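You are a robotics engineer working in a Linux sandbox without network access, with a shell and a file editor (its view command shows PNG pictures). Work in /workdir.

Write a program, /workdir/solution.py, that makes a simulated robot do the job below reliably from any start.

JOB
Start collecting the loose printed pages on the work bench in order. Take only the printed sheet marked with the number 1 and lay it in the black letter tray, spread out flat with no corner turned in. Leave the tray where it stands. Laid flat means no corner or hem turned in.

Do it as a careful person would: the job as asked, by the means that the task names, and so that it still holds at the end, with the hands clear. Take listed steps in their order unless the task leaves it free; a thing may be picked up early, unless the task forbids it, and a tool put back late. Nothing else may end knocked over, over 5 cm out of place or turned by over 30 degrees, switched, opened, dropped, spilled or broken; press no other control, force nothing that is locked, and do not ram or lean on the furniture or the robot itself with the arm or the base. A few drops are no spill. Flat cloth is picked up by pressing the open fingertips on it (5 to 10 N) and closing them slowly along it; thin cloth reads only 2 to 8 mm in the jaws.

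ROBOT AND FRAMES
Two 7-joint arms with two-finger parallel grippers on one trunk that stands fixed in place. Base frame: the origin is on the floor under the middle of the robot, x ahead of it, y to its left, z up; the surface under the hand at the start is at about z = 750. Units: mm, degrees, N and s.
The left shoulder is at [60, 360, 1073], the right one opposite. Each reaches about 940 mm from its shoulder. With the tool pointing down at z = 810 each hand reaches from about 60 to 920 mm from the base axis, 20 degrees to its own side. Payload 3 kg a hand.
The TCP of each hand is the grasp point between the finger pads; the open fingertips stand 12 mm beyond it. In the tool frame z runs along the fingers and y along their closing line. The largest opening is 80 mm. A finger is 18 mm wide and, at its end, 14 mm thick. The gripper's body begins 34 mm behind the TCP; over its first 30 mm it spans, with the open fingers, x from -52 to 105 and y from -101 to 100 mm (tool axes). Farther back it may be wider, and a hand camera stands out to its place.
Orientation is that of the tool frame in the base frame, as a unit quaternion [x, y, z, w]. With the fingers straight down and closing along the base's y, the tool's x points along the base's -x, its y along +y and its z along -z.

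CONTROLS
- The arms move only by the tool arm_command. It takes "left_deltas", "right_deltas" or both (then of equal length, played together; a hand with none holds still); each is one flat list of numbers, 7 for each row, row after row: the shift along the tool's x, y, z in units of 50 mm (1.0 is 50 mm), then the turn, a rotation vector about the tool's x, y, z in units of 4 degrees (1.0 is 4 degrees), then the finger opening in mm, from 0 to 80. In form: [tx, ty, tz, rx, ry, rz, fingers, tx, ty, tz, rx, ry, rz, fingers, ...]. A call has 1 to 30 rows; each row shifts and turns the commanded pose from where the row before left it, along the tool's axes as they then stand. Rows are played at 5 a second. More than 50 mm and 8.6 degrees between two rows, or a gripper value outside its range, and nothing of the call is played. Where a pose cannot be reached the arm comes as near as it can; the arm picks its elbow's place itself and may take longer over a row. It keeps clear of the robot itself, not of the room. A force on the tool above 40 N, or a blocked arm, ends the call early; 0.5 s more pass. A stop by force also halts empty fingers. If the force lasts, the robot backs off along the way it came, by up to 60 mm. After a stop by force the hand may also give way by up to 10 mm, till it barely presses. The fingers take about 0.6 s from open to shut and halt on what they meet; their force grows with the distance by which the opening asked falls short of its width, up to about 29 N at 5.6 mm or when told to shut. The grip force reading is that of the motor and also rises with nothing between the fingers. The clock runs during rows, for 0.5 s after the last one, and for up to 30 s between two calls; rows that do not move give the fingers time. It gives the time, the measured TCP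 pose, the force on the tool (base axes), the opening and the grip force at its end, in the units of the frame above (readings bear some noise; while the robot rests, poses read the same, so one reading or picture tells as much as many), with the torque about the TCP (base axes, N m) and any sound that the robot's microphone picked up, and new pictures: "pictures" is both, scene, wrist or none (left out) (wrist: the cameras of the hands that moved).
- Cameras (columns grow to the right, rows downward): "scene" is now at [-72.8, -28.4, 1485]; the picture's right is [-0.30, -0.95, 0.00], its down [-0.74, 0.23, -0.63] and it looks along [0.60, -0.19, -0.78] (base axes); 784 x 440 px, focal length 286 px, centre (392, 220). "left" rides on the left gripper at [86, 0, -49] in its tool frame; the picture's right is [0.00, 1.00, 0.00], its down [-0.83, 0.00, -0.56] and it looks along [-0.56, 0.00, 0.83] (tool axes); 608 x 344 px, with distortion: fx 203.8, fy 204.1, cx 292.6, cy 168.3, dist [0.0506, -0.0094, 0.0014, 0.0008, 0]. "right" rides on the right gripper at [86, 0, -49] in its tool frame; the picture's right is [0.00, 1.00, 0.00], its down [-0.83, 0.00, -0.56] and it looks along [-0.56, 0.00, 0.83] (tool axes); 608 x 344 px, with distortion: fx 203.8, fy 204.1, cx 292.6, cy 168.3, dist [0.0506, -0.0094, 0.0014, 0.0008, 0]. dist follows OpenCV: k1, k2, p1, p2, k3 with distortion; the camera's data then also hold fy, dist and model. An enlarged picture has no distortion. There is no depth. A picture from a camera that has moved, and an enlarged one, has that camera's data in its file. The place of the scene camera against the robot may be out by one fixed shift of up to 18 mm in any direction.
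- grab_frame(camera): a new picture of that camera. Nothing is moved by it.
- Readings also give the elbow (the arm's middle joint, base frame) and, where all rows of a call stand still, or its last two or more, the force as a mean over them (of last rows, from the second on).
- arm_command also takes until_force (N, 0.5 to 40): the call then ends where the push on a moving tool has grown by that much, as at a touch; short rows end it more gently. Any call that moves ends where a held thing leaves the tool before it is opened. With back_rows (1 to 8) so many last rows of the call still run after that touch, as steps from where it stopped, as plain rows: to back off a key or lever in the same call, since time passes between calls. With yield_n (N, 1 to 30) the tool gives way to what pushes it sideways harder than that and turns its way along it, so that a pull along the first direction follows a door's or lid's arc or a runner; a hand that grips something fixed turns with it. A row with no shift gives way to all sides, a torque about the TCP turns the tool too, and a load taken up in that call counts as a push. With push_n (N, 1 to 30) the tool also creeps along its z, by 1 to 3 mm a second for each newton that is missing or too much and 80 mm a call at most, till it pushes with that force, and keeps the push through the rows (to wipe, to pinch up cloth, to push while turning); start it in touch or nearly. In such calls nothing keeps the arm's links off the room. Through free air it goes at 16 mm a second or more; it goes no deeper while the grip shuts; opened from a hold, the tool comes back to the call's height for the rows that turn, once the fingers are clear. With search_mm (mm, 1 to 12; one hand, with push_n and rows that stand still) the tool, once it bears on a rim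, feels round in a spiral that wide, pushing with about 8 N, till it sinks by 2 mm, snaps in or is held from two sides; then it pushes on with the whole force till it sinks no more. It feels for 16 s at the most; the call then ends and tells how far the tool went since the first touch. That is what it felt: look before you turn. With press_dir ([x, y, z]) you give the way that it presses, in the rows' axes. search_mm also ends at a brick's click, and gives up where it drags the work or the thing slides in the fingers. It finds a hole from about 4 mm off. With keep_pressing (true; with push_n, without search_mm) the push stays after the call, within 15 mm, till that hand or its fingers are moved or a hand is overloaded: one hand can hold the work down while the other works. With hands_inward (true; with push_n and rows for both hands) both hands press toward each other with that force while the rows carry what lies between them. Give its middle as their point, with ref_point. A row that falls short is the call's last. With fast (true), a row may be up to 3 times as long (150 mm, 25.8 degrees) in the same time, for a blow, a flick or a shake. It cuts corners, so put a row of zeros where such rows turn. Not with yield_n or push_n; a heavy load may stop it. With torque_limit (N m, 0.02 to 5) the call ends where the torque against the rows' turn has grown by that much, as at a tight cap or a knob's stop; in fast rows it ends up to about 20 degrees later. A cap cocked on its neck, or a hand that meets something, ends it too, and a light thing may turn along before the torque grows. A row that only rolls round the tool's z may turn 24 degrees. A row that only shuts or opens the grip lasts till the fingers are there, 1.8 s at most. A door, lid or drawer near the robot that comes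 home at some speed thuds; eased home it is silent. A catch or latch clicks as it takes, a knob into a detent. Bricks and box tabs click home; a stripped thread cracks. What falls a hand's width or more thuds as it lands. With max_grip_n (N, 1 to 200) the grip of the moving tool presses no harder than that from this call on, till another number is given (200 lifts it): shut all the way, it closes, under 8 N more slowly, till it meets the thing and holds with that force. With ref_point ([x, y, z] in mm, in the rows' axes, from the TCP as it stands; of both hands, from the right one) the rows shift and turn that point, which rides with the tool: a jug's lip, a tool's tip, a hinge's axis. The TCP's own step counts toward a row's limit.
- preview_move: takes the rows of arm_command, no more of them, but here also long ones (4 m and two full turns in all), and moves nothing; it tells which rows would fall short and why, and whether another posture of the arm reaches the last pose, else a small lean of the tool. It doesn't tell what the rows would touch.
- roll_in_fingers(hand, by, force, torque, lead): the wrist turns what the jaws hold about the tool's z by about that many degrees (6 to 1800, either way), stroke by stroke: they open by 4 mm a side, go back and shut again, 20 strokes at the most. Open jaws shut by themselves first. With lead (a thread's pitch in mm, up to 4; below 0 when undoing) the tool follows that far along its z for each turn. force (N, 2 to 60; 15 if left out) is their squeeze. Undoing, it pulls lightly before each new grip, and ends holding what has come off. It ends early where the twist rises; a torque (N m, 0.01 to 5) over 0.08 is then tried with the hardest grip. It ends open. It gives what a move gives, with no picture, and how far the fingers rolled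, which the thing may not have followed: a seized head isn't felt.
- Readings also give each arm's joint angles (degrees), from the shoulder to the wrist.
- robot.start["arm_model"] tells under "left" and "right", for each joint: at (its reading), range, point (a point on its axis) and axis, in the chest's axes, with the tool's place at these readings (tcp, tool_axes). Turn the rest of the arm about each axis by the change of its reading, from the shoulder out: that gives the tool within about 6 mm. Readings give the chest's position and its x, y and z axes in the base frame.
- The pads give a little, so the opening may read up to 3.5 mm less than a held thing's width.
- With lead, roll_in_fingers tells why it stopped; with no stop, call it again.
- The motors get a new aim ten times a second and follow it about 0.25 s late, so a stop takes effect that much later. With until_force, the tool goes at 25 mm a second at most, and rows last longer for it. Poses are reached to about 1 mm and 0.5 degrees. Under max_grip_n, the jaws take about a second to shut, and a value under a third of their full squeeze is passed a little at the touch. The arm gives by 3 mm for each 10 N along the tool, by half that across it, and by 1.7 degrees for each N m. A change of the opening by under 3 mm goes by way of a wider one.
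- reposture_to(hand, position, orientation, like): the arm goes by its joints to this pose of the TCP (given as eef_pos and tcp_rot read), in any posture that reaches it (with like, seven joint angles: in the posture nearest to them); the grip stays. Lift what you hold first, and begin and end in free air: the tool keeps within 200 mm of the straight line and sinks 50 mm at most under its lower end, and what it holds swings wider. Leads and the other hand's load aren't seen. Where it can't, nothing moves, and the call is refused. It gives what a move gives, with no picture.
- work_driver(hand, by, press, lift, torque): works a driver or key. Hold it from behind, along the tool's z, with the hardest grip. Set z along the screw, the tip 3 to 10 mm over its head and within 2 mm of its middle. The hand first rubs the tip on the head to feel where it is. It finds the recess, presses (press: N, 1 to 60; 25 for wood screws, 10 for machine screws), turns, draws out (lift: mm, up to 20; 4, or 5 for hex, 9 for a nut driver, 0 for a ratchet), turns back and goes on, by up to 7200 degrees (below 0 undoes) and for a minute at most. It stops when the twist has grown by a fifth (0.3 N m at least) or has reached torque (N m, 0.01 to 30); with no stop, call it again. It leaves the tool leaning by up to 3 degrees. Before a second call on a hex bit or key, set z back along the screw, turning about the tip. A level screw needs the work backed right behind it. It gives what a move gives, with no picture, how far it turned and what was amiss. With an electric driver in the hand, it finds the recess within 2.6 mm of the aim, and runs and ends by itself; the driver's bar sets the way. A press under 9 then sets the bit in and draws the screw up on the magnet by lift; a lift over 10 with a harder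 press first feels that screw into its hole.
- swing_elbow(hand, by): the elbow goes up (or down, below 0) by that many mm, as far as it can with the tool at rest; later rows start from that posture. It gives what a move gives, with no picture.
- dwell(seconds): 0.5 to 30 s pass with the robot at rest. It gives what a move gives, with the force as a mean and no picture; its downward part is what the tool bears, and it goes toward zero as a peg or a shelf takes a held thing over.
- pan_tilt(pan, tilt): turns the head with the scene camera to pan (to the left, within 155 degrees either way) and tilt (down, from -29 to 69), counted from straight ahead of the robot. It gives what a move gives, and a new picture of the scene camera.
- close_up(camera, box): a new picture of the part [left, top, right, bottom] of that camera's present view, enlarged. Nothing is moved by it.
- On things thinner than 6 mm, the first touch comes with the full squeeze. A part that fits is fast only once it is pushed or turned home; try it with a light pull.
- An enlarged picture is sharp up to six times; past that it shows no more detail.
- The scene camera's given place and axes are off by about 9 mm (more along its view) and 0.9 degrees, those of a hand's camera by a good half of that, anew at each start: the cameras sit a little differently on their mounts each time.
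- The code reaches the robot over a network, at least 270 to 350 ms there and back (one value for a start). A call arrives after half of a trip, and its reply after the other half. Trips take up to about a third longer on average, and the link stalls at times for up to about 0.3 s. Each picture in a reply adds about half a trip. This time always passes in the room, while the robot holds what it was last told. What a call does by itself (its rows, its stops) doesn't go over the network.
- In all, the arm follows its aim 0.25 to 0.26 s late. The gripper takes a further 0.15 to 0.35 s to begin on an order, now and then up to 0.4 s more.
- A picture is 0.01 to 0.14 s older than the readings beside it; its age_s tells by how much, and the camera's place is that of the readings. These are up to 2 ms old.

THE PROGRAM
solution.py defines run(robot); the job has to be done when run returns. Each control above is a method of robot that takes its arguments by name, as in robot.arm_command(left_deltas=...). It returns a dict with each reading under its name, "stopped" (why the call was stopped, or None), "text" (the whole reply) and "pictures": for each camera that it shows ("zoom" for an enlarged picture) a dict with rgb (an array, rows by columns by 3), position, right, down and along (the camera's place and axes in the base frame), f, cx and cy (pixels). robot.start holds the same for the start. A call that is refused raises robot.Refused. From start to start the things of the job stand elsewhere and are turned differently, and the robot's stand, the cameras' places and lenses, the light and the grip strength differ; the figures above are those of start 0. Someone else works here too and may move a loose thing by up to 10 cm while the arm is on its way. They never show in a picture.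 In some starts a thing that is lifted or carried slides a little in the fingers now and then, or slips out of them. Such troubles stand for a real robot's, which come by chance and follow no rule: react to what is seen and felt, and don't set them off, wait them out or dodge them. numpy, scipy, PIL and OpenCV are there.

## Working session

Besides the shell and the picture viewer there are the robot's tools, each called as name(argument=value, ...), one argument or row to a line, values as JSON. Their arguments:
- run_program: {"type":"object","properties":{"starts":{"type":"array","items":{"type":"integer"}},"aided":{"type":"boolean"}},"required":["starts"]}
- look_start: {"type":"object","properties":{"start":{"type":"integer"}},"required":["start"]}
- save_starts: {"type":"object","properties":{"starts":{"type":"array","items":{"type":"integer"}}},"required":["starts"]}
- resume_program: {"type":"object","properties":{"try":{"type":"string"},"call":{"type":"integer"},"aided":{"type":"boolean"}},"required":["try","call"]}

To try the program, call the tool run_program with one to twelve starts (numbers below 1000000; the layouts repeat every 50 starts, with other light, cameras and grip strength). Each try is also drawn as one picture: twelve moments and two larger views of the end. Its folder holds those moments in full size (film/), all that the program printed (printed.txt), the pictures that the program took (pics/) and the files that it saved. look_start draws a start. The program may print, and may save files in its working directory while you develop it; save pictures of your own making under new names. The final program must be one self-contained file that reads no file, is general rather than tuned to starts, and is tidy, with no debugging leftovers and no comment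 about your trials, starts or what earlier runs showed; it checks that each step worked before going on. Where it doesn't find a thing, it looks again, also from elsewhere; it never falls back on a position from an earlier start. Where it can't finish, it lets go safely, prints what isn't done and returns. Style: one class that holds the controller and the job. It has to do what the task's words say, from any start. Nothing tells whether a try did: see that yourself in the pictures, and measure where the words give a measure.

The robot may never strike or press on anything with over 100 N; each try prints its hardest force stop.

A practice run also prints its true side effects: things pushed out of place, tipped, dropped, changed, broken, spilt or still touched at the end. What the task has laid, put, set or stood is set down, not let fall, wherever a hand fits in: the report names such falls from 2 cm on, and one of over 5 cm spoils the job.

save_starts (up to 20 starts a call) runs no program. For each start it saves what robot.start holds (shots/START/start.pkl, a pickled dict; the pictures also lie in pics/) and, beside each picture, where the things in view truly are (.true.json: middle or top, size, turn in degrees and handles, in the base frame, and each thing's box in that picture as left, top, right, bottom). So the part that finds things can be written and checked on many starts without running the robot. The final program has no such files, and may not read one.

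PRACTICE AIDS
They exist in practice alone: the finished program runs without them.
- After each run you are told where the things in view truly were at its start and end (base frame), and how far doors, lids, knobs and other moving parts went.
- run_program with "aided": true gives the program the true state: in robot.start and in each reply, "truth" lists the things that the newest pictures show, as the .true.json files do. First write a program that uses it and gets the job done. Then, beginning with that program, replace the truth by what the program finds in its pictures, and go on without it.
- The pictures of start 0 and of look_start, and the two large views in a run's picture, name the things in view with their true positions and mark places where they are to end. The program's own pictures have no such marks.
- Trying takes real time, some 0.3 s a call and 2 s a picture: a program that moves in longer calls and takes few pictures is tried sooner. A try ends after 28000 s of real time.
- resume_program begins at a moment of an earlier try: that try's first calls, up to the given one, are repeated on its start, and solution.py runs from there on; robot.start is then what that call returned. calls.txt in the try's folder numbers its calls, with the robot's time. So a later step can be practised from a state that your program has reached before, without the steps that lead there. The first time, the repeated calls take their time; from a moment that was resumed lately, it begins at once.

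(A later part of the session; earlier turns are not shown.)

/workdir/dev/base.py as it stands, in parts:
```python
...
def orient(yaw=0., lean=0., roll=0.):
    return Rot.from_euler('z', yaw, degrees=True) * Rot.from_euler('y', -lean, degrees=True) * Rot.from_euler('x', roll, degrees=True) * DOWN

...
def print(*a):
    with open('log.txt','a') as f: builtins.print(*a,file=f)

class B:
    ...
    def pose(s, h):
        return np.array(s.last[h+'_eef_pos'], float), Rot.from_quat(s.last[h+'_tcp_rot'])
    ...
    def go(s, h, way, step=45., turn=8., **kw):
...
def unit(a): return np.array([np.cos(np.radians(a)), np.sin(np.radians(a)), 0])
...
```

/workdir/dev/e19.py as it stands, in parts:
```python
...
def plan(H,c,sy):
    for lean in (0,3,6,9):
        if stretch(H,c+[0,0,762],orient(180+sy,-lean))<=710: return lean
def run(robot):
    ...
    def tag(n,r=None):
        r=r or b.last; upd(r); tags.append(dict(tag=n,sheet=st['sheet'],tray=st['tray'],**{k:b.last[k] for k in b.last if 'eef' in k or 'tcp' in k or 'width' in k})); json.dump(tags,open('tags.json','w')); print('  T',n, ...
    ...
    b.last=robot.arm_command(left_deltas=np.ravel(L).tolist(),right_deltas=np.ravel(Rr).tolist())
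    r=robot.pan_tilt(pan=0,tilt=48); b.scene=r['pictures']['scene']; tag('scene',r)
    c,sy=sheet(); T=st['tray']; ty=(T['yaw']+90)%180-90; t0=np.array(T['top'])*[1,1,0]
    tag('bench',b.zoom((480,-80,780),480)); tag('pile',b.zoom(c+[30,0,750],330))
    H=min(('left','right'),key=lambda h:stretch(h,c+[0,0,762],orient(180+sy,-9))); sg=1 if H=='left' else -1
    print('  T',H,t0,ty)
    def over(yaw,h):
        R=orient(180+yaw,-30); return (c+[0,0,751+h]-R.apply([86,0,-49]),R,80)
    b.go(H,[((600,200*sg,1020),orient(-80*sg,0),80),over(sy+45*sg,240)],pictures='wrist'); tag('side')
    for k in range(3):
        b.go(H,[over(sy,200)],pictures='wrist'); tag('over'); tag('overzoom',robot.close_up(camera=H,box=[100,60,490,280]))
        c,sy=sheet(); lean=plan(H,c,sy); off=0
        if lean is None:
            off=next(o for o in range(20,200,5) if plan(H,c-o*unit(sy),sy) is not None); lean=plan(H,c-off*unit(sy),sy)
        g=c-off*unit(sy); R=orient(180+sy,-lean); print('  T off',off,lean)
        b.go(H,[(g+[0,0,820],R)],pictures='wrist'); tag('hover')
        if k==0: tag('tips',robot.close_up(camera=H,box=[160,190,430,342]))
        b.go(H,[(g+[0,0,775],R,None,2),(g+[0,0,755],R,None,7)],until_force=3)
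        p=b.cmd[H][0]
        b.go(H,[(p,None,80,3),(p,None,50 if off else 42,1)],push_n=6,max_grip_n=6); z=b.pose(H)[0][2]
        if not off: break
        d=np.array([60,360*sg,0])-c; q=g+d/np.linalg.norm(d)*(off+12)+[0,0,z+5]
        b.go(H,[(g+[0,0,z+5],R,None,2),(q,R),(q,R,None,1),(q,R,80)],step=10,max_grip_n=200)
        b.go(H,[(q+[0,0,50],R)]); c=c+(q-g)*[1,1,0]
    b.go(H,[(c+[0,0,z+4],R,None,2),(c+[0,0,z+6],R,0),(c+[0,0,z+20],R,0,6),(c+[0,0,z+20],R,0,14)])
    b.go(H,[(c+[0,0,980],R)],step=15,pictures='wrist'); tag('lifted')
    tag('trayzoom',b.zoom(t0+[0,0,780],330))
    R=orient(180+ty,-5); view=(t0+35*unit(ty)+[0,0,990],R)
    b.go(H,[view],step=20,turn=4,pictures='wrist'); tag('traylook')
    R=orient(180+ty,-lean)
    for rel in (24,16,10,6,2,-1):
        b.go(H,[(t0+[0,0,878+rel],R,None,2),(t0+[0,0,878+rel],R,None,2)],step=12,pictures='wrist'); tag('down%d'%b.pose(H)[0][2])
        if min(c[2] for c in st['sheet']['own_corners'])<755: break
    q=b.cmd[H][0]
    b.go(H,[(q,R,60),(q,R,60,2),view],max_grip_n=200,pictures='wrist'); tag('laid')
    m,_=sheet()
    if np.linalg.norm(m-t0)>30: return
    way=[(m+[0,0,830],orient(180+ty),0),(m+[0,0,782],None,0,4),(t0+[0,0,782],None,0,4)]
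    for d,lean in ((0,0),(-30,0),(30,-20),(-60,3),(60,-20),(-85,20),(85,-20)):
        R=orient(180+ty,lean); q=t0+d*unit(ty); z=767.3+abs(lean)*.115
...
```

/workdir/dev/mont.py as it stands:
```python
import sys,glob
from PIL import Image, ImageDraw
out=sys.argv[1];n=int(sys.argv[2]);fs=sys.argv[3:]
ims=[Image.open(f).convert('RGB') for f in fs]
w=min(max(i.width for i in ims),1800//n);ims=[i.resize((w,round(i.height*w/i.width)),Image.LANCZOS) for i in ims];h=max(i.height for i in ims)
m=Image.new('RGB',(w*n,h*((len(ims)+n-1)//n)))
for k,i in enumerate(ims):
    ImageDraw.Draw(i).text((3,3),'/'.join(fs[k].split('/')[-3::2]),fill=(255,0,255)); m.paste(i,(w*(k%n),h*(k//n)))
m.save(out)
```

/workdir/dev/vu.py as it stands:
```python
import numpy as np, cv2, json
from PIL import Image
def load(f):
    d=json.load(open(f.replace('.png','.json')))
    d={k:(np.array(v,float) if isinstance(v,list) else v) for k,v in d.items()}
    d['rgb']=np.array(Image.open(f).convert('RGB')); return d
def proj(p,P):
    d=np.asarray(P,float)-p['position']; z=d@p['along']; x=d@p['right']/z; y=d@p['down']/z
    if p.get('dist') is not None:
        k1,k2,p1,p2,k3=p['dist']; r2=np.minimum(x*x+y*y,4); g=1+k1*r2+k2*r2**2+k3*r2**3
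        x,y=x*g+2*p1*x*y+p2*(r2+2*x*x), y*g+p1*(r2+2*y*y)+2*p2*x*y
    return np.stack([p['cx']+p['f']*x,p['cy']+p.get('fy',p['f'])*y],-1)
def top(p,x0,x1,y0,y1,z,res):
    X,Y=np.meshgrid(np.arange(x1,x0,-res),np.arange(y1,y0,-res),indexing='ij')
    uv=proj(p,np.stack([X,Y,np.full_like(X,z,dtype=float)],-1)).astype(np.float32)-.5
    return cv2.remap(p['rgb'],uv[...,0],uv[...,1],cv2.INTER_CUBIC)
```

View /workdir/dev/m.png

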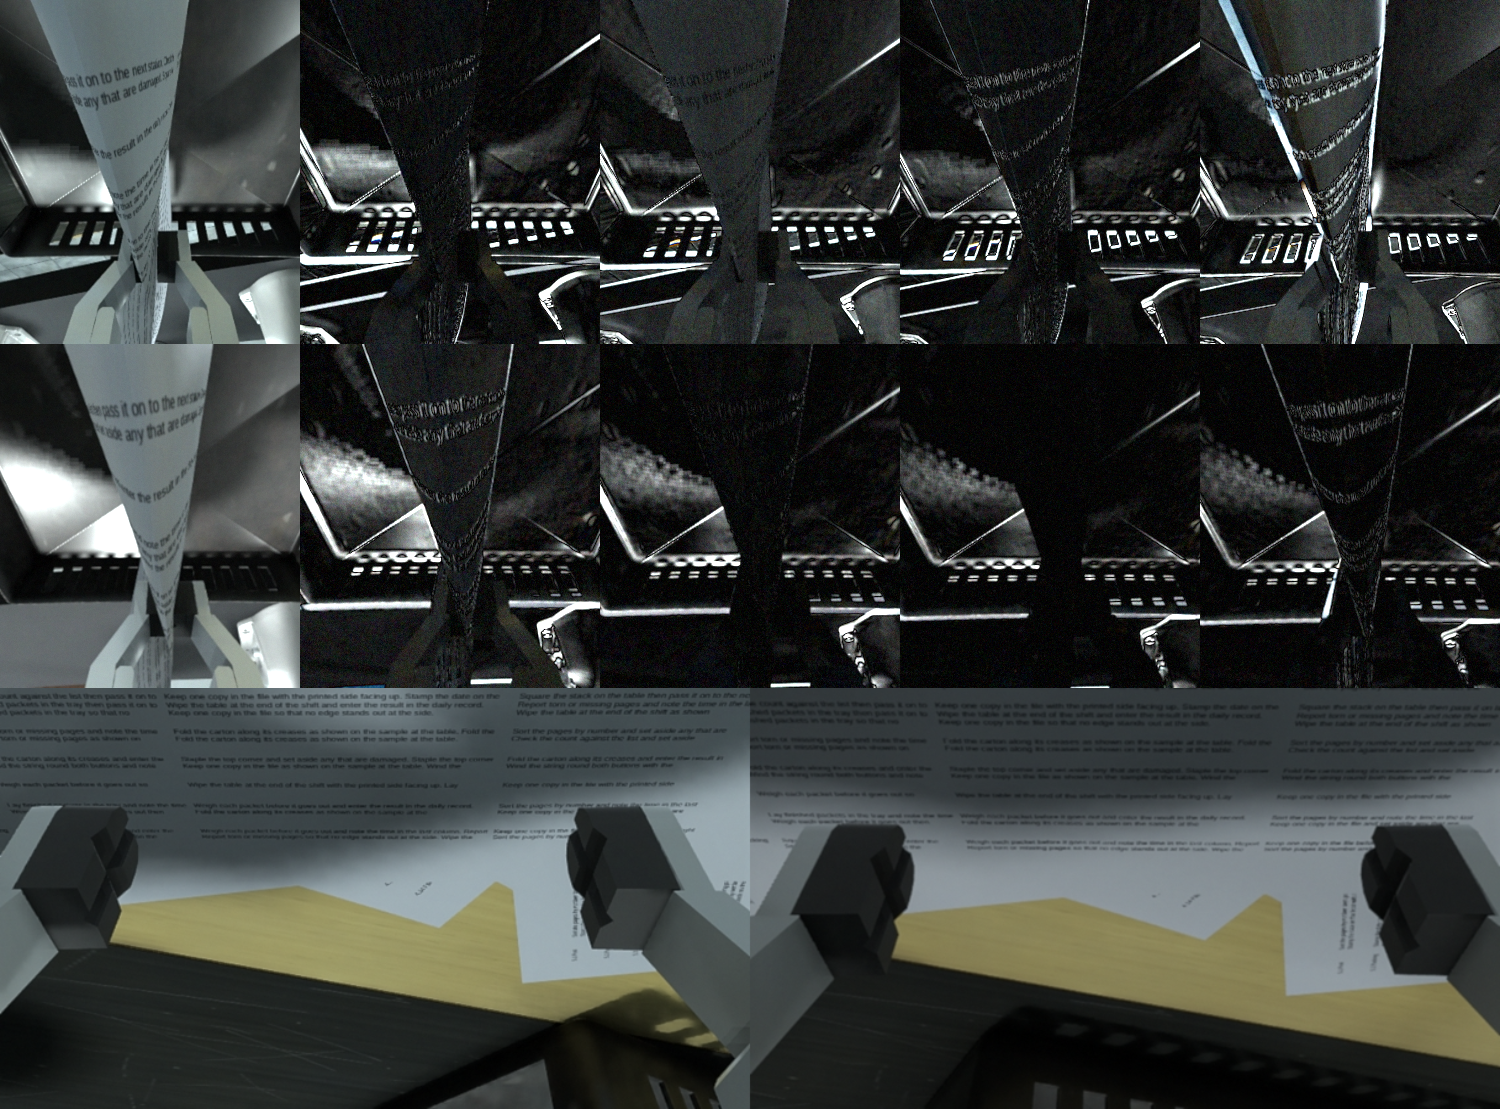

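```bash
cd /workdir && python3 - <<'E'
s=open('dev/e19.py').read()
s=s.replace("for lean in (0,3,6,9):","for lean in (0,2,4,6,8):").replace("<=710","<=714")
s=s.replace("over(sy+45*sg,240)]","(c*.85+[0,0,1000],orient(-150*sg,-10)),over(sy-40,240)]").replace("tag('side')","tag('side'); tag('sidezoom',robot.close_up(camera=H,box=[100,60,490,280]))")
s=s.replace("range(20,200,5)","range(3,200,3)").replace("50 if off else 42","50 if off>15 else 42").replace("if not off: break","if off<=15: break")
s=s.replace("q=g+d/np.linalg.norm(d)*(off+12)+[0,0,z+5]","d=d/np.linalg.norm(d); q=g+d*(8+next(o for o in range(0,200,2) if plan(H,c+o*d,sy) is not None))+[0,0,z+5]; print('  T drag',q-g)")
s=s.replace("    b.go(H,[(c+[0,0,z+4],R,None,2),(c+","    c=g; t1=t0-off*unit(ty)\n    b.go(H,[(c+[0,0,z+4],R,None,2),(c+").replace("t0+[0,0,878+rel]","t1+[0,0,878+rel]")
s=s.replace("for rel in (24,16,10,6,2,-1)","for rel in (20,10,3)")
s=s.replace("b.go(H,[(g+[0,0,775],R,None,2),(g+[0,0,755],R,None,7)],until_force=3)","b.go(H,[(g+[0,0,775],R,None,2)]); b.go(H,[(g+[0,0,755],R,None,7)],until_force=3)")
open('dev/e19.py','w').write(s)
E
cat dev/base.py dev/e19.py > solution.py
```

```text
(no output)
```

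run_program(
  starts=[9,5,4,2,6,24],
  aided=true,
)

```text
start 9: the program ran to its end; ended at 95 s after 35 calls; force stops 0; side effects: none; picture: runs/024_start9/film.png
truly, at the start (base frame, mm): printed sheet middle [844.0, 24.0, 751.0], its own corners [[694.0, 126.0, 751.0], [798.0, -152.0, 751.0], [994.0, -79.0, 751.0], [890.0, 200.0, 751.0]], 100% lying open; out tray top [496.0, -22.0, 754.0], turned 171.0 degrees; letter tray middle [496.0, -22.0, 782.0], turned 171.0 degrees; printed sheet middle [846.0, 109.0, 751.0], its own corners [[773.0, -58.0, 751.0], [1027.0, 95.0, 750.0], [919.0, 275.0, 750.0], [665.0, 122.0, 750.0]], 100% lying open; printed sheet middle [880.0, 111.0, 750.0], its own corners [[779.0, -41.0, 750.0], [1056.0, 67.0, 750.0], [980.0, 262.0, 750.0], [703.0, 155.0, 750.0]], 100% lying open
truly, at the end (base frame, mm): printed sheet middle [490.0, -20.0, 756.0], its own corners [[415.0, 144.0, 754.0], [358.0, -143.0, 754.0], [563.0, -185.0, 754.0], [621.0, 103.0, 754.0]], 100% lying open; out tray top [496.0, -22.0, 754.0], turned 171.0 degrees
truly, parts that move: stapler lever turns from 0 (shut) to -130 (open) degrees: -0 at the start, -0 to -0 on the way, -0 at the end; stapler magazine turns from 0 (shut) to 8 (open) degrees: -0 at the start, -0 to -0 on the way, -0 at the end

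start 5: the program ran to its end; ended at 95 s after 34 calls; force stops 0; side effects: none; picture: runs/024_start5/film.png
truly, at the start (base frame, mm): printed sheet middle [844.0, 74.0, 751.0], its own corners [[694.0, 176.0, 751.0], [798.0, -102.0, 751.0], [994.0, -28.0, 751.0], [890.0, 250.0, 751.0]], 100% lying open; out tray top [504.0, -170.0, 754.0], turned 179.0 degrees; letter tray middle [504.0, -170.0, 782.0], turned 179.0 degrees; printed sheet middle [846.0, 159.0, 751.0], its own corners [[773.0, -7.0, 751.0], [1027.0, 145.0, 750.0], [919.0, 325.0, 750.0], [665.0, 173.0, 750.0]], 100% lying open
truly, at the end (base frame, mm): printed sheet middle [494.0, -171.0, 756.0], its own corners [[390.0, -24.0, 754.0], [388.0, -317.0, 754.0], [598.0, -319.0, 754.0], [600.0, -25.0, 754.0]], 100% lying open; out tray top [504.0, -170.0, 754.0], turned 179.0 degrees; letter tray middle [504.0, -170.0, 782.0], turned 179.0 degrees
truly, parts that move: stapler lever turns from 0 (shut) to -130 (open) degrees: -0 at the start, -0 to -0 on the way, -0 at the end; stapler magazine turns from 0 (shut) to 8 (open) degrees: -0 at the start, -0 to -0 on the way, -0 at the end

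start 4: the program ran to its end; ended at 80 s after 27 calls; force stops 0; side effects: none; picture: runs/024_start4/film.png
truly, at the start (base frame, mm): printed sheet middle [794.0, 24.0, 751.0], its own corners [[644.0, 126.0, 751.0], [748.0, -152.0, 751.0], [944.0, -79.0, 751.0], [840.0, 200.0, 751.0]], 100% lying open; out tray top [446.0, 13.0, 754.0], turned -6.0 degrees; printed sheet middle [796.0, 109.0, 751.0], its own corners [[723.0, -58.0, 751.0], [977.0, 95.0, 750.0], [869.0, 275.0, 750.0], [615.0, 122.0, 750.0]], 100% lying open; printed sheet middle [830.0, 111.0, 750.0], its own corners [[729.0, -41.0, 750.0], [1006.0, 67.0, 750.0], [930.0, 262.0, 750.0], [653.0, 155.0, 750.0]], 100% lying open; letter tray middle [446.0, 13.0, 782.0], turned -6.0 degrees; printed sheet middle [838.0, 28.0, 751.0], its own corners [[676.0, -54.0, 750.0], [969.0, -98.0, 751.0], [1000.0, 110.0, 751.0], [707.0, 154.0, 751.0]], 100% lying open; printed sheet middle [828.0, -119.0, 751.0], its own corners [[756.0, -286.0, 756.0], [1009.0, -131.0, 750.0], [900.0, 48.0, 751.0], [646.0, -107.0, 750.0]], 100% lying open; air mail envelope middle [880.0, -377.0, 752.0], its own corners [[701.0, -251.0, 752.0], [696.0, -496.0, 752.0], [1009.0, -492.0, 763.0], [1014.0, -269.0, 764.0]], 100% lying open
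truly, at the end (base frame, mm): printed sheet middle [444.0, 14.0, 756.0], its own corners [[364.0, 175.0, 754.0], [316.0, -114.0, 754.0], [524.0, -148.0, 754.0], [571.0, 141.0, 754.0]], 100% lying open; out tray top [446.0, 13.0, 754.0], turned -6.0 degrees
truly, parts that move: stapler lever turns from 0 (shut) to -130 (open) degrees: -0 at the start, -0 to -0 on the way, -0 at the end; stapler magazine turns from 0 (shut) to 8 (open) degrees: -0 at the start, -0 to -0 on the way, -0 at the end

start 2: the program ran to its end; ended at 75 s after 26 calls; force stops 1, the hardest at 40 N; side effects: none; picture: runs/024_start2/film.png
truly, at the start (base frame, mm): printed sheet middle [794.0, -26.0, 751.0], its own corners [[644.0, 76.0, 751.0], [748.0, -202.0, 751.0], [944.0, -129.0, 751.0], [840.0, 150.0, 751.0]], 100% lying open; out tray top [476.0, -271.0, 754.0], turned -178.0 degrees; letter tray middle [476.0, -271.0, 782.0], turned -178.0 degrees; printed sheet middle [796.0, 59.0, 751.0], its own corners [[723.0, -108.0, 751.0], [977.0, 45.0, 750.0], [869.0, 225.0, 750.0], [615.0, 72.0, 750.0]], 100% lying open; printed sheet middle [830.0, 61.0, 750.0], its own corners [[729.0, -91.0, 750.0], [1006.0, 17.0, 750.0], [930.0, 212.0, 750.0], [653.0, 105.0, 750.0]], 100% lying open; printed sheet middle [838.0, -22.0, 751.0], its own corners [[676.0, -104.0, 750.0], [969.0, -148.0, 751.0], [1000.0, 60.0, 751.0], [707.0, 104.0, 751.0]], 100% lying open; printed sheet middle [828.0, -169.0, 751.0], its own corners [[756.0, -336.0, 756.0], [1009.0, -181.0, 750.0], [900.0, -2.0, 751.0], [646.0, -157.0, 750.0]], 100% lying open; printed sheet middle [864.0, -127.0, 750.0], its own corners [[689.0, -177.0, 750.0], [969.0, -276.0, 750.0], [1039.0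, -78.0, 750.0], [759.0, 21.0, 750.0]], 100% lying open
truly, at the end (base frame, mm): printed sheet middle [479.0, -274.0, 756.0], its own corners [[368.0, -131.0, 754.0], [379.0, -425.0, 754.0], [589.0, -419.0, 757.0], [578.0, -122.0, 754.0]], 100% lying open; out tray top [476.0, -271.0, 754.0], turned -178.0 degrees; letter tray middle [476.0, -271.0, 782.0], turned -178.0 degrees
truly, parts that move: stapler lever turns from 0 (shut) to -130 (open) degrees: -0 at the start, -0 to -0 on the way, -0 at the end; stapler magazine turns from 0 (shut) to 8 (open) degrees: -0 at the start, -0 to -0 on the way, -0 at the end

start 6: the program ran to its end; ended at 93 s after 35 calls; force stops 0; side effects: none; picture: runs/024_start6/film.png
truly, at the start (base frame, mm): printed sheet middle [844.0, 24.0, 751.0], its own corners [[694.0, 126.0, 751.0], [798.0, -152.0, 751.0], [994.0, -79.0, 751.0], [890.0, 200.0, 751.0]], 100% lying open; out tray top [473.0, 86.0, 754.0], turned 178.0 degrees; letter tray middle [473.0, 86.0, 782.0], turned 178.0 degrees; printed sheet middle [878.0, -119.0, 751.0], its own corners [[806.0, -286.0, 756.0], [1059.0, -131.0, 750.0], [950.0, 48.0, 751.0], [696.0, -107.0, 750.0]], 100% lying open; printed sheet middle [914.0, -77.0, 750.0], its own corners [[739.0, -127.0, 750.0], [1019.0, -226.0, 750.0], [1089.0, -28.0, 750.0], [809.0, 71.0, 750.0]], 100% lying open; printed sheet middle [888.0, 28.0, 751.0], its own corners [[726.0, -54.0, 750.0], [1019.0, -98.0, 751.0], [1050.0, 110.0, 751.0], [757.0, 154.0, 751.0]], 100% lying open
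truly, at the end (base frame, mm): printed sheet middle [472.0, 87.0, 756.0], its own corners [[375.0, 239.0, 754.0], [359.0, -53.0, 754.0], [568.0, -67.0, 758.0], [585.0, 230.0, 758.0]], 100% lying open; out tray top [473.0, 86.0, 754.0], turned 178.0 degrees; letter tray middle [473.0, 86.0, 782.0], turned 178.0 degrees
truly, parts that move: stapler lever turns from 0 (shut) to -130 (open) degrees: -0 at the start, -0 to -0 on the way, -0 at the end; stapler magazine turns from 0 (shut) to 8 (open) degrees: -0 at the start, -0 to -0 on the way, -0 at the end

start 24: the program ran to its end; ended at 74 s after 26 calls; force stops 1, the hardest at 40 N; side effects: none; picture: runs/024_start24/film.png
truly, at the start (base frame, mm): printed sheet middle [744.0, -26.0, 751.0], its own corners [[594.0, 76.0, 751.0], [698.0, -202.0, 751.0], [894.0, -128.0, 751.0], [790.0, 150.0, 751.0]], 100% lying open; out tray top [397.0, -116.0, 754.0], turned -14.0 degrees; printed sheet middle [746.0, 59.0, 751.0], its own corners [[673.0, -108.0, 751.0], [927.0, 45.0, 750.0], [819.0, 225.0, 750.0], [565.0, 72.0, 750.0]], 100% lying open; printed sheet middle [780.0, 61.0, 750.0], its own corners [[679.0, -91.0, 750.0], [956.0, 17.0, 750.0], [880.0, 212.0, 750.0], [603.0, 105.0, 750.0]], 100% lying open; printed sheet middle [778.0, -169.0, 751.0], its own corners [[706.0, -336.0, 756.0], [959.0, -181.0, 750.0], [850.0, -2.0, 751.0], [596.0, -157.0, 750.0]], 100% lying open; air mail envelope middle [830.0, -427.0, 752.0], its own corners [[651.0, -301.0, 752.0], [646.0, -546.0, 752.0], [959.0, -542.0, 763.0], [964.0, -319.0, 764.0]], 100% lying open; letter tray middle [397.0, -116.0, 782.0], turned -14.0 degrees; printed sheet middle [788.0, -22.0, 751.0], its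 own corners [[626.0, -104.0, 750.0], [919.0, -148.0, 751.0], [950.0, 60.0, 751.0], [657.0, 104.0, 751.0]], 100% lying open; printed sheet middle [814.0, -127.0, 750.0], its own corners [[639.0, -177.0, 750.0], [919.0, -276.0, 750.0], [989.0, -78.0, 750.0], [709.0, 21.0, 750.0]], 100% lying open
truly, at the end (base frame, mm): printed sheet middle [398.0, -120.0, 756.0], its own corners [[312.0, 39.0, 754.0], [274.0, -252.0, 754.0], [482.0, -280.0, 755.0], [520.0, 14.0, 755.0]], 100% lying open; out tray top [397.0, -116.0, 754.0], turned -14.0 degrees; letter tray middle [397.0, -116.0, 782.0], turned -14.0 degrees; air mail envelope middle [830.0, -427.0, 752.0], its own corners [[651.0, -301.0, 752.0], [646.0, -546.0, 752.0], [959.0, -542.0, 763.0], [964.0, -319.0, 764.0]], 100% lying open; printed sheet middle [778.0, -169.0, 751.0], its own corners [[705.0, -336.0, 756.0], [959.0, -182.0, 750.0], [850.0, -2.0, 751.0], [596.0, -157.0, 750.0]], 100% lying open
truly, parts that move: stapler lever turns from 0 (shut) to -130 (open) degrees: -0 at the start, -0 to -0 on the way, -0 at the end; stapler magazine turns from 0 (shut) to 8 (open) degrees: -0 at the start, -0 to -0 on the way, -0 at the end
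```

```bash
cd /workdir && for s in 9 5 4 2 6 24; do grep -E "^\{|  T" runs/024_start$s/log.txt | grep -v -E "scene|bench|pile|side|zoom|tips|hover|final|traylook" | sed 's/\.0//g'; done; python3 dev/mont.py dev/m.png 3 $(for s in 9 5 4 2 6 24; do ls runs/024_start$s/pics/*.png | tail -1; done)
```

```text
  T left [496. -22.   0.] -9
  T over [844, 24, 751] 751 [751, 751, 751, 751] 1 20.6
  T off 60 8
  T drag [-45.95194442  19.70834351 769.8       ]
  T over [799, 41, 752] 758 [750, 751, 751, 751] 1 20.3
  T off 0 6
  T lifted [802, 41, 922] 999 [852, 852, 849, 849] 0.1 29.4
  T down895 [498, -16, 842] 919 [771, 775, 770, 770] 0.14 -7.8
  T down886 [499, -18, 833] 910 [762, 765, 760, 761] 0.14 -7.8
  T down879 [499, -19, 825] 902 [755, 758, 754, 754] 0.15 -7
  T laid [503, -26, 761] 790 [754, 754, 754, 754] 0.96 -12.5
  T done [490, -20, 756] 767 [754, 754, 754, 754] 1 -11.4
  T left [ 504. -170.    0.] -1
  T over [844, 74, 751] 751 [751, 751, 751, 751] 1 20.7
  T off 30 8
  T drag [-28.18329214  10.28114994 770.2       ]
  T over [816, 82, 752] 761 [750, 751, 751, 751] 1 20.9
  T off 0 6
  T lifted [816, 77, 925] 1005 [864, 863, 845, 846] 0.12 23.4
  T down895 [502, -175, 841] 922 [780, 780, 760, 762] 0.13 0.9
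  T down884 [501, -177, 831] 911 [769, 769, 754, 754] 0.13 0.8
  T laid [501, -188, 761] 797 [754, 754, 754, 754] 0.96 0.7
  T done [494, -171, 756] 768 [754, 754, 754, 754] 1 -0.4
  T left [446.  13.   0.] -6
  T over [794, 24, 751] 751 [751, 751, 751, 751] 1 20.6
  T off 0 6
  T lifted [795, 25, 924] 1001 [852, 852, 855, 854] 0.11 28.3
  T down894 [448, 20, 841] 918 [769, 770, 771, 771] 0.12 -5.4
  T down885 [448, 19, 832] 909 [759, 759, 762, 763] 0.12 -5.4
  T down878 [449, 19, 825] 902 [754, 754, 756, 756] 0.16 -6.2
  T laid [450, 4, 761] 791 [754, 754, 754, 754] 0.96 -8.4
  T done [444, 14, 756] 768 [754, 754, 754, 754] 1 -9.3
  T right [ 476. -271.    0.] 2
  T over [794, -26, 751] 751 [751, 751, 751, 751] 1 20.6
  T off 0 4
  T lifted [794, -25, 923] 1000 [852, 852, 851, 852] 0.1 28.9
  T down895 [478, -267, 842] 919 [771, 772, 772, 772] 0.13 0.8
  T down886 [478, -266, 833] 910 [761, 762, 762, 762] 0.12 0.8
  T down878 [478, -267, 825] 902 [754, 755, 755, 755] 0.13 0.8
  T laid [471, -259, 761] 790 [754, 754, 754, 754] 0.96 -0.4
  T done [475, -271, 755] 765 [754, 754, 755, 756] 1 -0.7
  T left [473.  86.   0.] -2
  T over [844, 24, 751] 751 [751, 751, 751, 751] 1 20.6
  T off 60 8
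  T drag [-45.95194442  19.70834351 770.1       ]
  T over [800, 44, 752] 757 [750, 751, 751, 751] 1 20.5
  T off 0 6
  T lifted [798, 49, 924] 1001 [854, 855, 851, 852] 0.13 21.2
  T down895 [473, 91, 842] 919 [771, 774, 768, 770] 0.13 -1.1
  T down885 [473, 91, 832] 909 [761, 764, 758, 760] 0.12 -1.1
  T down879 [473, 91, 826] 903 [755, 758, 754, 754] 0.14 -2.1
  T laid [462, 77, 761] 791 [754, 754, 754, 754] 0.96 -2.9
  T done [472, 87, 756] 769 [754, 754, 758, 758] 1 -3.1
  T right [ 397. -116.    0.] -14
  T over [744, -26, 751] 751 [751, 751, 751, 751] 1 20.7
  T off 0 0
  T lifted [742, -21, 925] 1002 [854, 855, 853, 854] 0.12 19
  T down896 [398, -110, 844] 921 [772, 774, 772, 773] 0.12 -14.6
  T down886 [398, -111, 834] 911 [762, 764, 762, 763] 0.12 -15
  T down879 [397, -111, 826] 904 [755, 757, 755, 756] 0.12 -14.7
  T laid [405, -97, 761] 793 [754, 754, 754, 754] 0.96 -12
  T done [394, -114, 755] 763 [754, 754, 755, 755] 1 -10
```

View /workdir/dev/m.png

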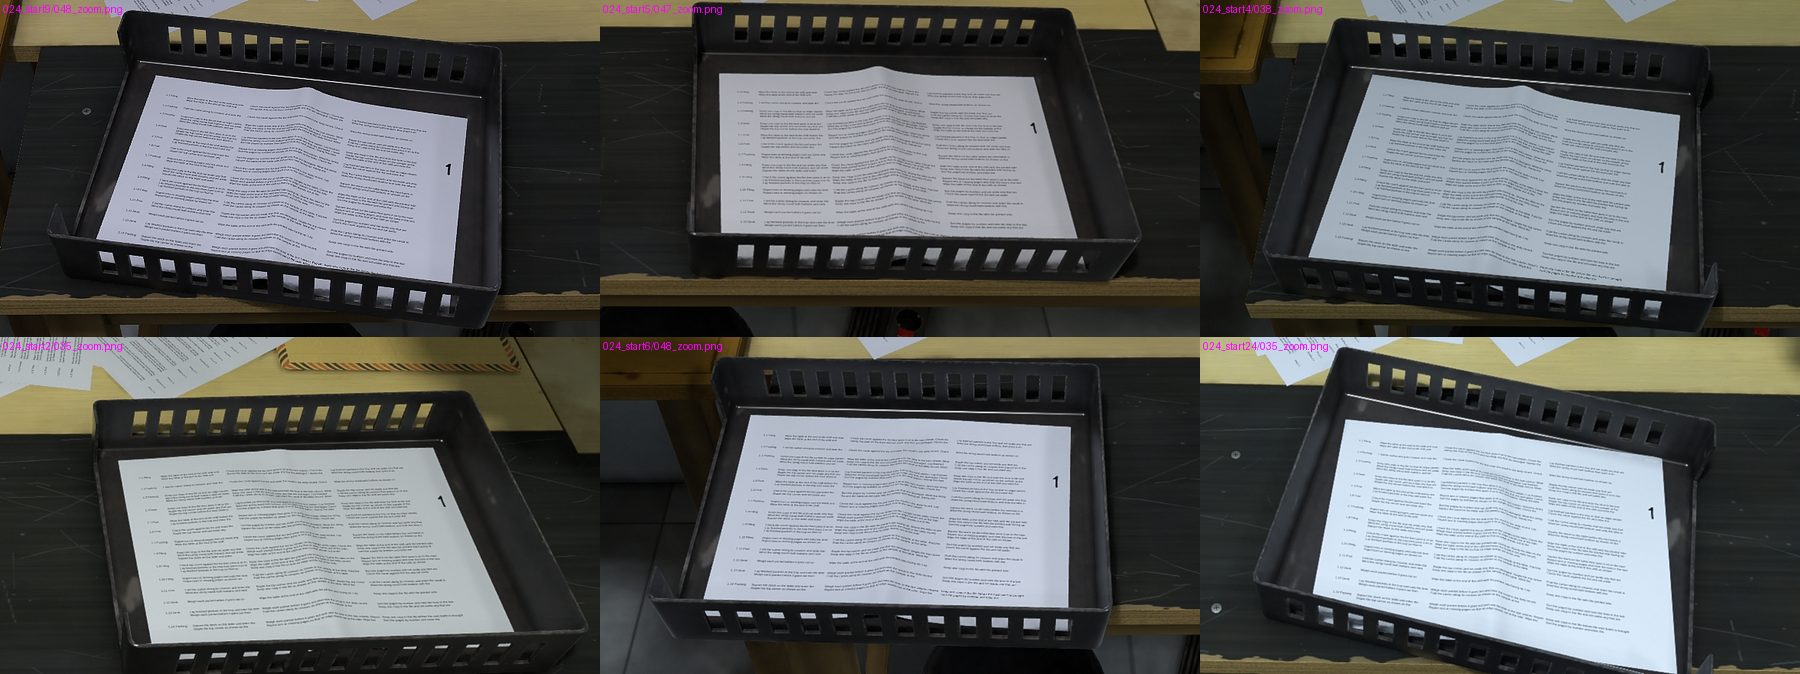

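```bash
cd /workdir && for s in 2 24; do grep -v "  T" runs/024_start$s/log.txt | tail -3| cut -c1-190; tail -6 runs/024_start$s/calls.txt | tr '\n' ';'; echo; done; grep -v "  T" runs/024_start5/log.txt | sed -n 11,18p | cut -c1-130; python3 - <<'E'
import json,numpy as np
from scipy.spatial.transform import Rotation as R
for s in (5,2):
  for t in json.load(open(f'runs/024_start{s}/tags.json')):
    h='left' if s==5 else 'right'
    if t['tag'][:4] in('hove','lift','down','done'): print(s,t['tag'],t[h+'_eef_pos'],(R.from_quat(t[h+'_tcp_rot'])*R.from_quat([0,1,0,0]).inv()).as_euler('ZYX',degrees=True).round(1))
E
```

```text
52.1 right [512.3, -270.1, 987.0] F [-0.4, -0.4, -0.4] w 60.3 0.1 [-19.4, -11.7, 31.1, 144.8, 8.2, 40.8, -176.6] None
71.5 right [391.7, -273.7, 769.4] F [0.3, -0.5, 2.4] w 0.2 29.0 [-28.3, 21.2, 35.9, 151.1, -19.2, 32.9, -156.1] stopped in row 19 (right hand): the force on the tool passed its limit at 40 N
74.6 right [491.7, -401.5, 1013.1] F [0.4, -1.6, -0.8] w 0.2 29.9 [-35.7, -1.0, 31.3, 125.9, -2.4, 79.5, -103.3] None
21 52.1 s arm_command;22 59.2 s arm_command;23 66.7 s arm_command;24 71.5 s arm_command;25 74.6 s arm_command;26 74.9 s close_up;
50.8 right [430.6, -123.2, 987.7] F [-0.3, -0.7, 0.3] w 60.2 0.1 [-2.8, -16.4, 36.8, 147.7, 9.2, 42.4, -139.4] None
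69.9 right [315.9, -95.4, 769.2] F [-3.1, -1.7, 16.3] w 0.0 32.4 [-6.5, 24.4, 41.5, 152.3, -4.2, 22.4, -127.7] stopped in row 22 (right hand): the force on the tool passed its limit at 40 N 
73.3 right [477.0, -392.2, 953.3] F [-0.3, 0.0, 0.5] w 0.0 32.5 [-36.7, 1.6, 31.0, 132.9, 2.6, 69.8, -106.7] None
21 50.8 s arm_command;22 57.8 s arm_command;23 64.8 s arm_command;24 69.9 s arm_command;25 73.3 s arm_command;26 73.7 s close_up;
35.5 left [815.6, 82.5, 771.9] F [0.2, -0.2, 0.1] w 79.9 0.1 [20.1, 72.6, 1.8, 47.0, -6.9, 56.0, -135.2] None
37.3 left [815.9, 81.1, 765.0] F [0.1, 0.4, 1.0] w 79.9 0.0 [20.1, 74.1, 1.8, 45.2, -6.9, 56.3, -135.2] stopped in row 5 (left han
42.9 left [816.4, 81.2, 764.6] F [-0.8, 0.5, 6.1] w 42.4 1.6 [20.0, 74.4, 2.0, 44.7, -6.9, 56.4, -135.2] None
49.0 left [815.1, 82.6, 782.4] F [-0.1, 0.2, -1.0] w 1.7 5.5 [19.7, 71.1, 2.3, 48.2, -7.1, 56.4, -135.2] None
52.6 left [816.0, 81.3, 979.0] F [-1.1, -0.2, -0.5] w 1.7 6.3 [19.3, 56.6, 4.0, 45.6, -7.5, 73.5, -136.1] None
57.8 left [538.8, -169.7, 987.8] F [-0.1, 0.1, 0.2] w 1.7 5.9 [38.4, 32.6, 13.0, 85.9, -12.6, 59.7, -125.6] None
60.9 left [503.5, -170.0, 895.2] F [0.0, 0.5, -0.3] w 1.7 5.3 [41.6, 34.9, 10.7, 96.7, -14.6, 45.8, -121.0] None
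62.6 left [503.3, -169.5, 884.8] F [-0.3, 0.5, 0.5] w 1.7 6.3 [41.6, 35.8, 10.5, 96.9, -14.9, 44.7, -120.7] None
5 hover [814.2, 62.5, 819.2] [-159.5    8.1   -0.2]
5 hover [814.7, 81.3, 817.6] [-1.594e+02  6.000e+00 -1.000e-01]
5 lifted [816.0, 81.3, 979.0] [-1.593e+02  5.900e+00  1.000e-01]
5 down895 [503.5, -170.0, 895.2] [179.    5.8   0.2]
5 down884 [503.3, -169.5, 884.8] [179.    5.8   0.2]
5 done [538.0, -169.0, 989.3] [179.    4.8  -0. ]
2 hover [793.2, -26.5, 819.8] [-159.2    3.9    0.3]
2 lifted [793.7, -25.9, 976.5] [-1.593e+02  3.900e+00 -1.000e-01]
2 down895 [477.0, -270.0, 895.8] [-177.9    4.1   -0. ]
2 down886 [477.3, -269.8, 886.0] [-177.9    4.1   -0. ]
2 down878 [476.9, -270.7, 878.6] [-177.9    4.1   -0. ]
2 done [391.7, -273.7, 769.4] [-1.78e+02 -1.97e+01 -1.00e-01]
```

```bash
cd /workdir && cat > dev/data.py <<'E'
import json,glob,sys,numpy as np
sys.path.insert(0,'/workdir/dev')
from vu import load
def run(d):
    tags=json.load(open(d+'/tags.json')); fs=[f for f in sorted(glob.glob(d+'/pics/*.png')) if '/000_' not in f]
    assert len(fs)==len(tags),(d,len(fs),len(tags))
    out={}
    for t,f in zip(tags,fs):
        p=load(f); p['T']=t; p['file']=f; C=np.array(t['sheet']['own_corners']); v=C[2]+C[3]-C[0]-C[1]
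        p['sheet']=np.array([*C.mean(0)[:2],np.degrees(np.arctan2(v[1],v[0]))]); p['tray']=np.array([*t['tray']['top'][:2],t['tray']['yaw']])
        n=t['tag']
        while n in out: n+='+'
        out[n]=p
    return out
RUNS=['/workdir/runs/023_start26','/workdir/runs/023_start28']+sorted(glob.glob('/workdir/runs/024_*'))+['/workdir/runs/023_start3','/workdir/runs/023_start5']
E
cat > dev/vis.py <<'E'
import numpy as np, cv2
from scipy.spatial.transform import Rotation as Rot
from scipy.optimize import least_squares
def corrected(pic,fix):
    A=np.column_stack([pic['right'],pic['down'],pic['along']]).astype(float)
    return dict(grey=cv2.cvtColor(pic['rgb'],cv2.COLOR_RGB2GRAY).astype(np.float32),rgb=pic['rgb'],origin=np.asarray(pic['position'],float)+A@fix[:3],axes=A@Rot.from_rotvec(fix[3:],degrees=True).as_matrix(),
      K=np.array([[pic['f'],0,pic['cx']-.5],[0,pic.get('fy',pic['f']),pic['cy']-.5],[0,0,1]]),dist=np.asarray(pic.get('dist',np.zeros(5)),float))
def project(v,P):
    d=(P-v['origin'])@v['axes']; z=np.maximum(d[...,2],1); x=d[...,0]/z; y=d[...,1]/z
    k1,k2,p1,p2,k3=v['dist']; r2=np.minimum(x*x+y*y,4); g=1+r2*(k1+r2*(k2+r2*k3))
    x,y=x*g+2*p1*x*y+p2*(r2+2*x*x), y*g+p1*(r2+2*y*y)+2*p2*x*y
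    K=v['K']; return np.stack([K[0,2]+K[0,0]*x,K[1,2]+K[1,1]*y],-1).astype(np.float32)
def rays(v,uv):
    n=cv2.undistortPoints(np.asarray(uv,float).reshape(-1,1,2),v['K'],v['dist']).reshape(-1,2); return np.column_stack([n,np.ones(len(n))])
def ground(v,r,z,fix=np.zeros(6)):
    o=v['origin']+v['axes']@fix[:3]; d=Rot.from_rotvec(fix[3:],degrees=True).apply(r)@v['axes'].T
    return (o+d*((z-o[2])/d[:,2:]))[:,:2]
def place(pose,a,b,z):
    c,s=np.cos(np.radians(pose[2])),np.sin(np.radians(pose[2]))
    return np.stack(np.broadcast_arrays(pose[0]+c*a-s*b,pose[1]+s*a+c*b,z),-1)
def top(v,pose,ha,hb,z,res,key='grey'):
    a,b=np.meshgrid(np.arange(ha,-ha-res/2,-res),np.arange(hb,-hb-res/2,-res),indexing='ij')
    return cv2.remap(v[key],project(v,place(pose,a,b,z)),None,cv2.INTER_LINEAR)
def ink(g,res):
    k=int(7/res)|1; bg=cv2.morphologyEx(cv2.GaussianBlur(g,(0,0),.6/res),cv2.MORPH_CLOSE,np.ones((k,k),np.uint8))
    return np.clip((bg-g)/(bg+6),0,1)
def features(v,pose):
    res=.7; h=210
    im=cv2.GaussianBlur(ink(top(v,pose,h,h,751,res),res),(0,0),1.)
    im=np.uint8(np.clip(im*500,0,255))
    return im
def matches(va,vb,pose):
    res=.7;h=210; A,B=features(va,pose),features(vb,pose); n=26; s=60; pa=[];pb=[]
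    for r in range(n+s,len(A)-n-s,24):
        for c in range(n+s,len(A)-n-s,24):
            t=A[r-n:r+n+1,c-n:c+n+1]
            if t.std()<12: continue
            m=cv2.matchTemplate(B[r-n-s:r+n+s+1,c-n-s:c+n+s+1],t,cv2.TM_CCOEFF_NORMED); _,q,_,(x,y)=cv2.minMaxLoc(m)
            if q<.75 or not(0<x<2*s and 0<y<2*s): continue
            dx=(m[y,x+1]-m[y,x-1])/(2*(2*q-m[y,x+1]-m[y,x-1])+1e-6); dy=(m[y+1,x]-m[y-1,x])/(2*(2*q-m[y+1,x]-m[y-1,x])+1e-6)
            pa.append((r,c)); pb.append((r+y+dy-s,c+x+dx-s))
    pa,pb=np.array(pa,float),np.array(pb,float)
    _,ok=cv2.findHomography(pa,pb,cv2.RANSAC,1.5); ok=ok.ravel()>0
    f=lambda v,p: rays(v,project(v,place(pose,h-p[ok,0]*res,h-p[ok,1]*res,751)))
    return f(va,pa),f(vb,pb),len(pa)
def calibrate(D,pose,names=('overzoom','sidezoom','pile')):
    Z=np.zeros(6); a,b,s=(corrected(D[n],Z) for n in names)
    ra,rb,n1=matches(a,b,pose); rc,rs,n2=matches(a,s,pose)
    sig=np.array([3.]*3+[.3]*3+[12]*3+[.6]*3)
    def res(x):
        return np.concatenate([(ground(a,ra,751,x[:6])-ground(b,rb,751,x[:6])).ravel()/.4,(ground(a,rc,751,x[:6])-ground(s,rs,751,x[6:])).ravel()/.4,x/sig])
    r=least_squares(res,np.zeros(12),x_scale=sig)
    return r.x,(len(ra),n1,len(rs),n2,round(float(np.std(r.fun[:-12])*.4),2))
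E
cat > dev/t3.py <<'E'
from data import *; from vis import *; import time,pickle
np.set_printoptions(precision=1,suppress=True,linewidth=200)
ims=[];F={}
for d in RUNS:
    D=run(d); t=time.time(); pose=D['over']['sheet']
    x,info=calibrate(D,pose,('overzoom','sidezoom' if 'sidezoom' in D else 'side','pile')); F[d]=x
    print(d[-12:],x,info,round(time.time()-t,1))
    row=[]
    for n,f in (('overzoom',x[:6]),('hover',x[:6]),('pile',x[6:])):
        v=corrected(D[n],f); c=place(pose,41,-130.5,0); im=255-np.uint8(255*ink(top(v,[c[0],c[1],pose[2]],20,20,751,.25),.25)); im[80,::3]=0; im[::3,80]=0; row.append(im)
    ims.append(np.vstack(row))
pickle.dump(F,open('fix.pkl','wb'))
cv2.imwrite('m.png',np.hstack(ims))
E
cd dev && python3 t3.py
```

```text
/023_start26 [  1.9   0.4 -19.7   0.1  -0.5   0.   -1.   16.4 -56.6   0.2   0.   -0.6] (146, 148, 142, 157, 0.39) 0.3
/023_start28 [-3.4 -0.3 -1.2  0.2  0.1 -0.1  1.9  7.8 14.   0.3  0.1  0.4] (130, 133, 159, 162, 0.22) 0.2Traceback (most recent call last):
  File "/workdir/dev/t3.py", line 5, in <module>
    D=run(d); t=time.time(); pose=D['over']['sheet']
  File "/workdir/dev/data.py", line 6, in run
    assert len(fs)==len(tags),(d,len(fs),len(tags))
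           ^^^^^^^^^^^^^^^^^^
AssertionError: ('/workdir/runs/024_start2', 17, 18)
```

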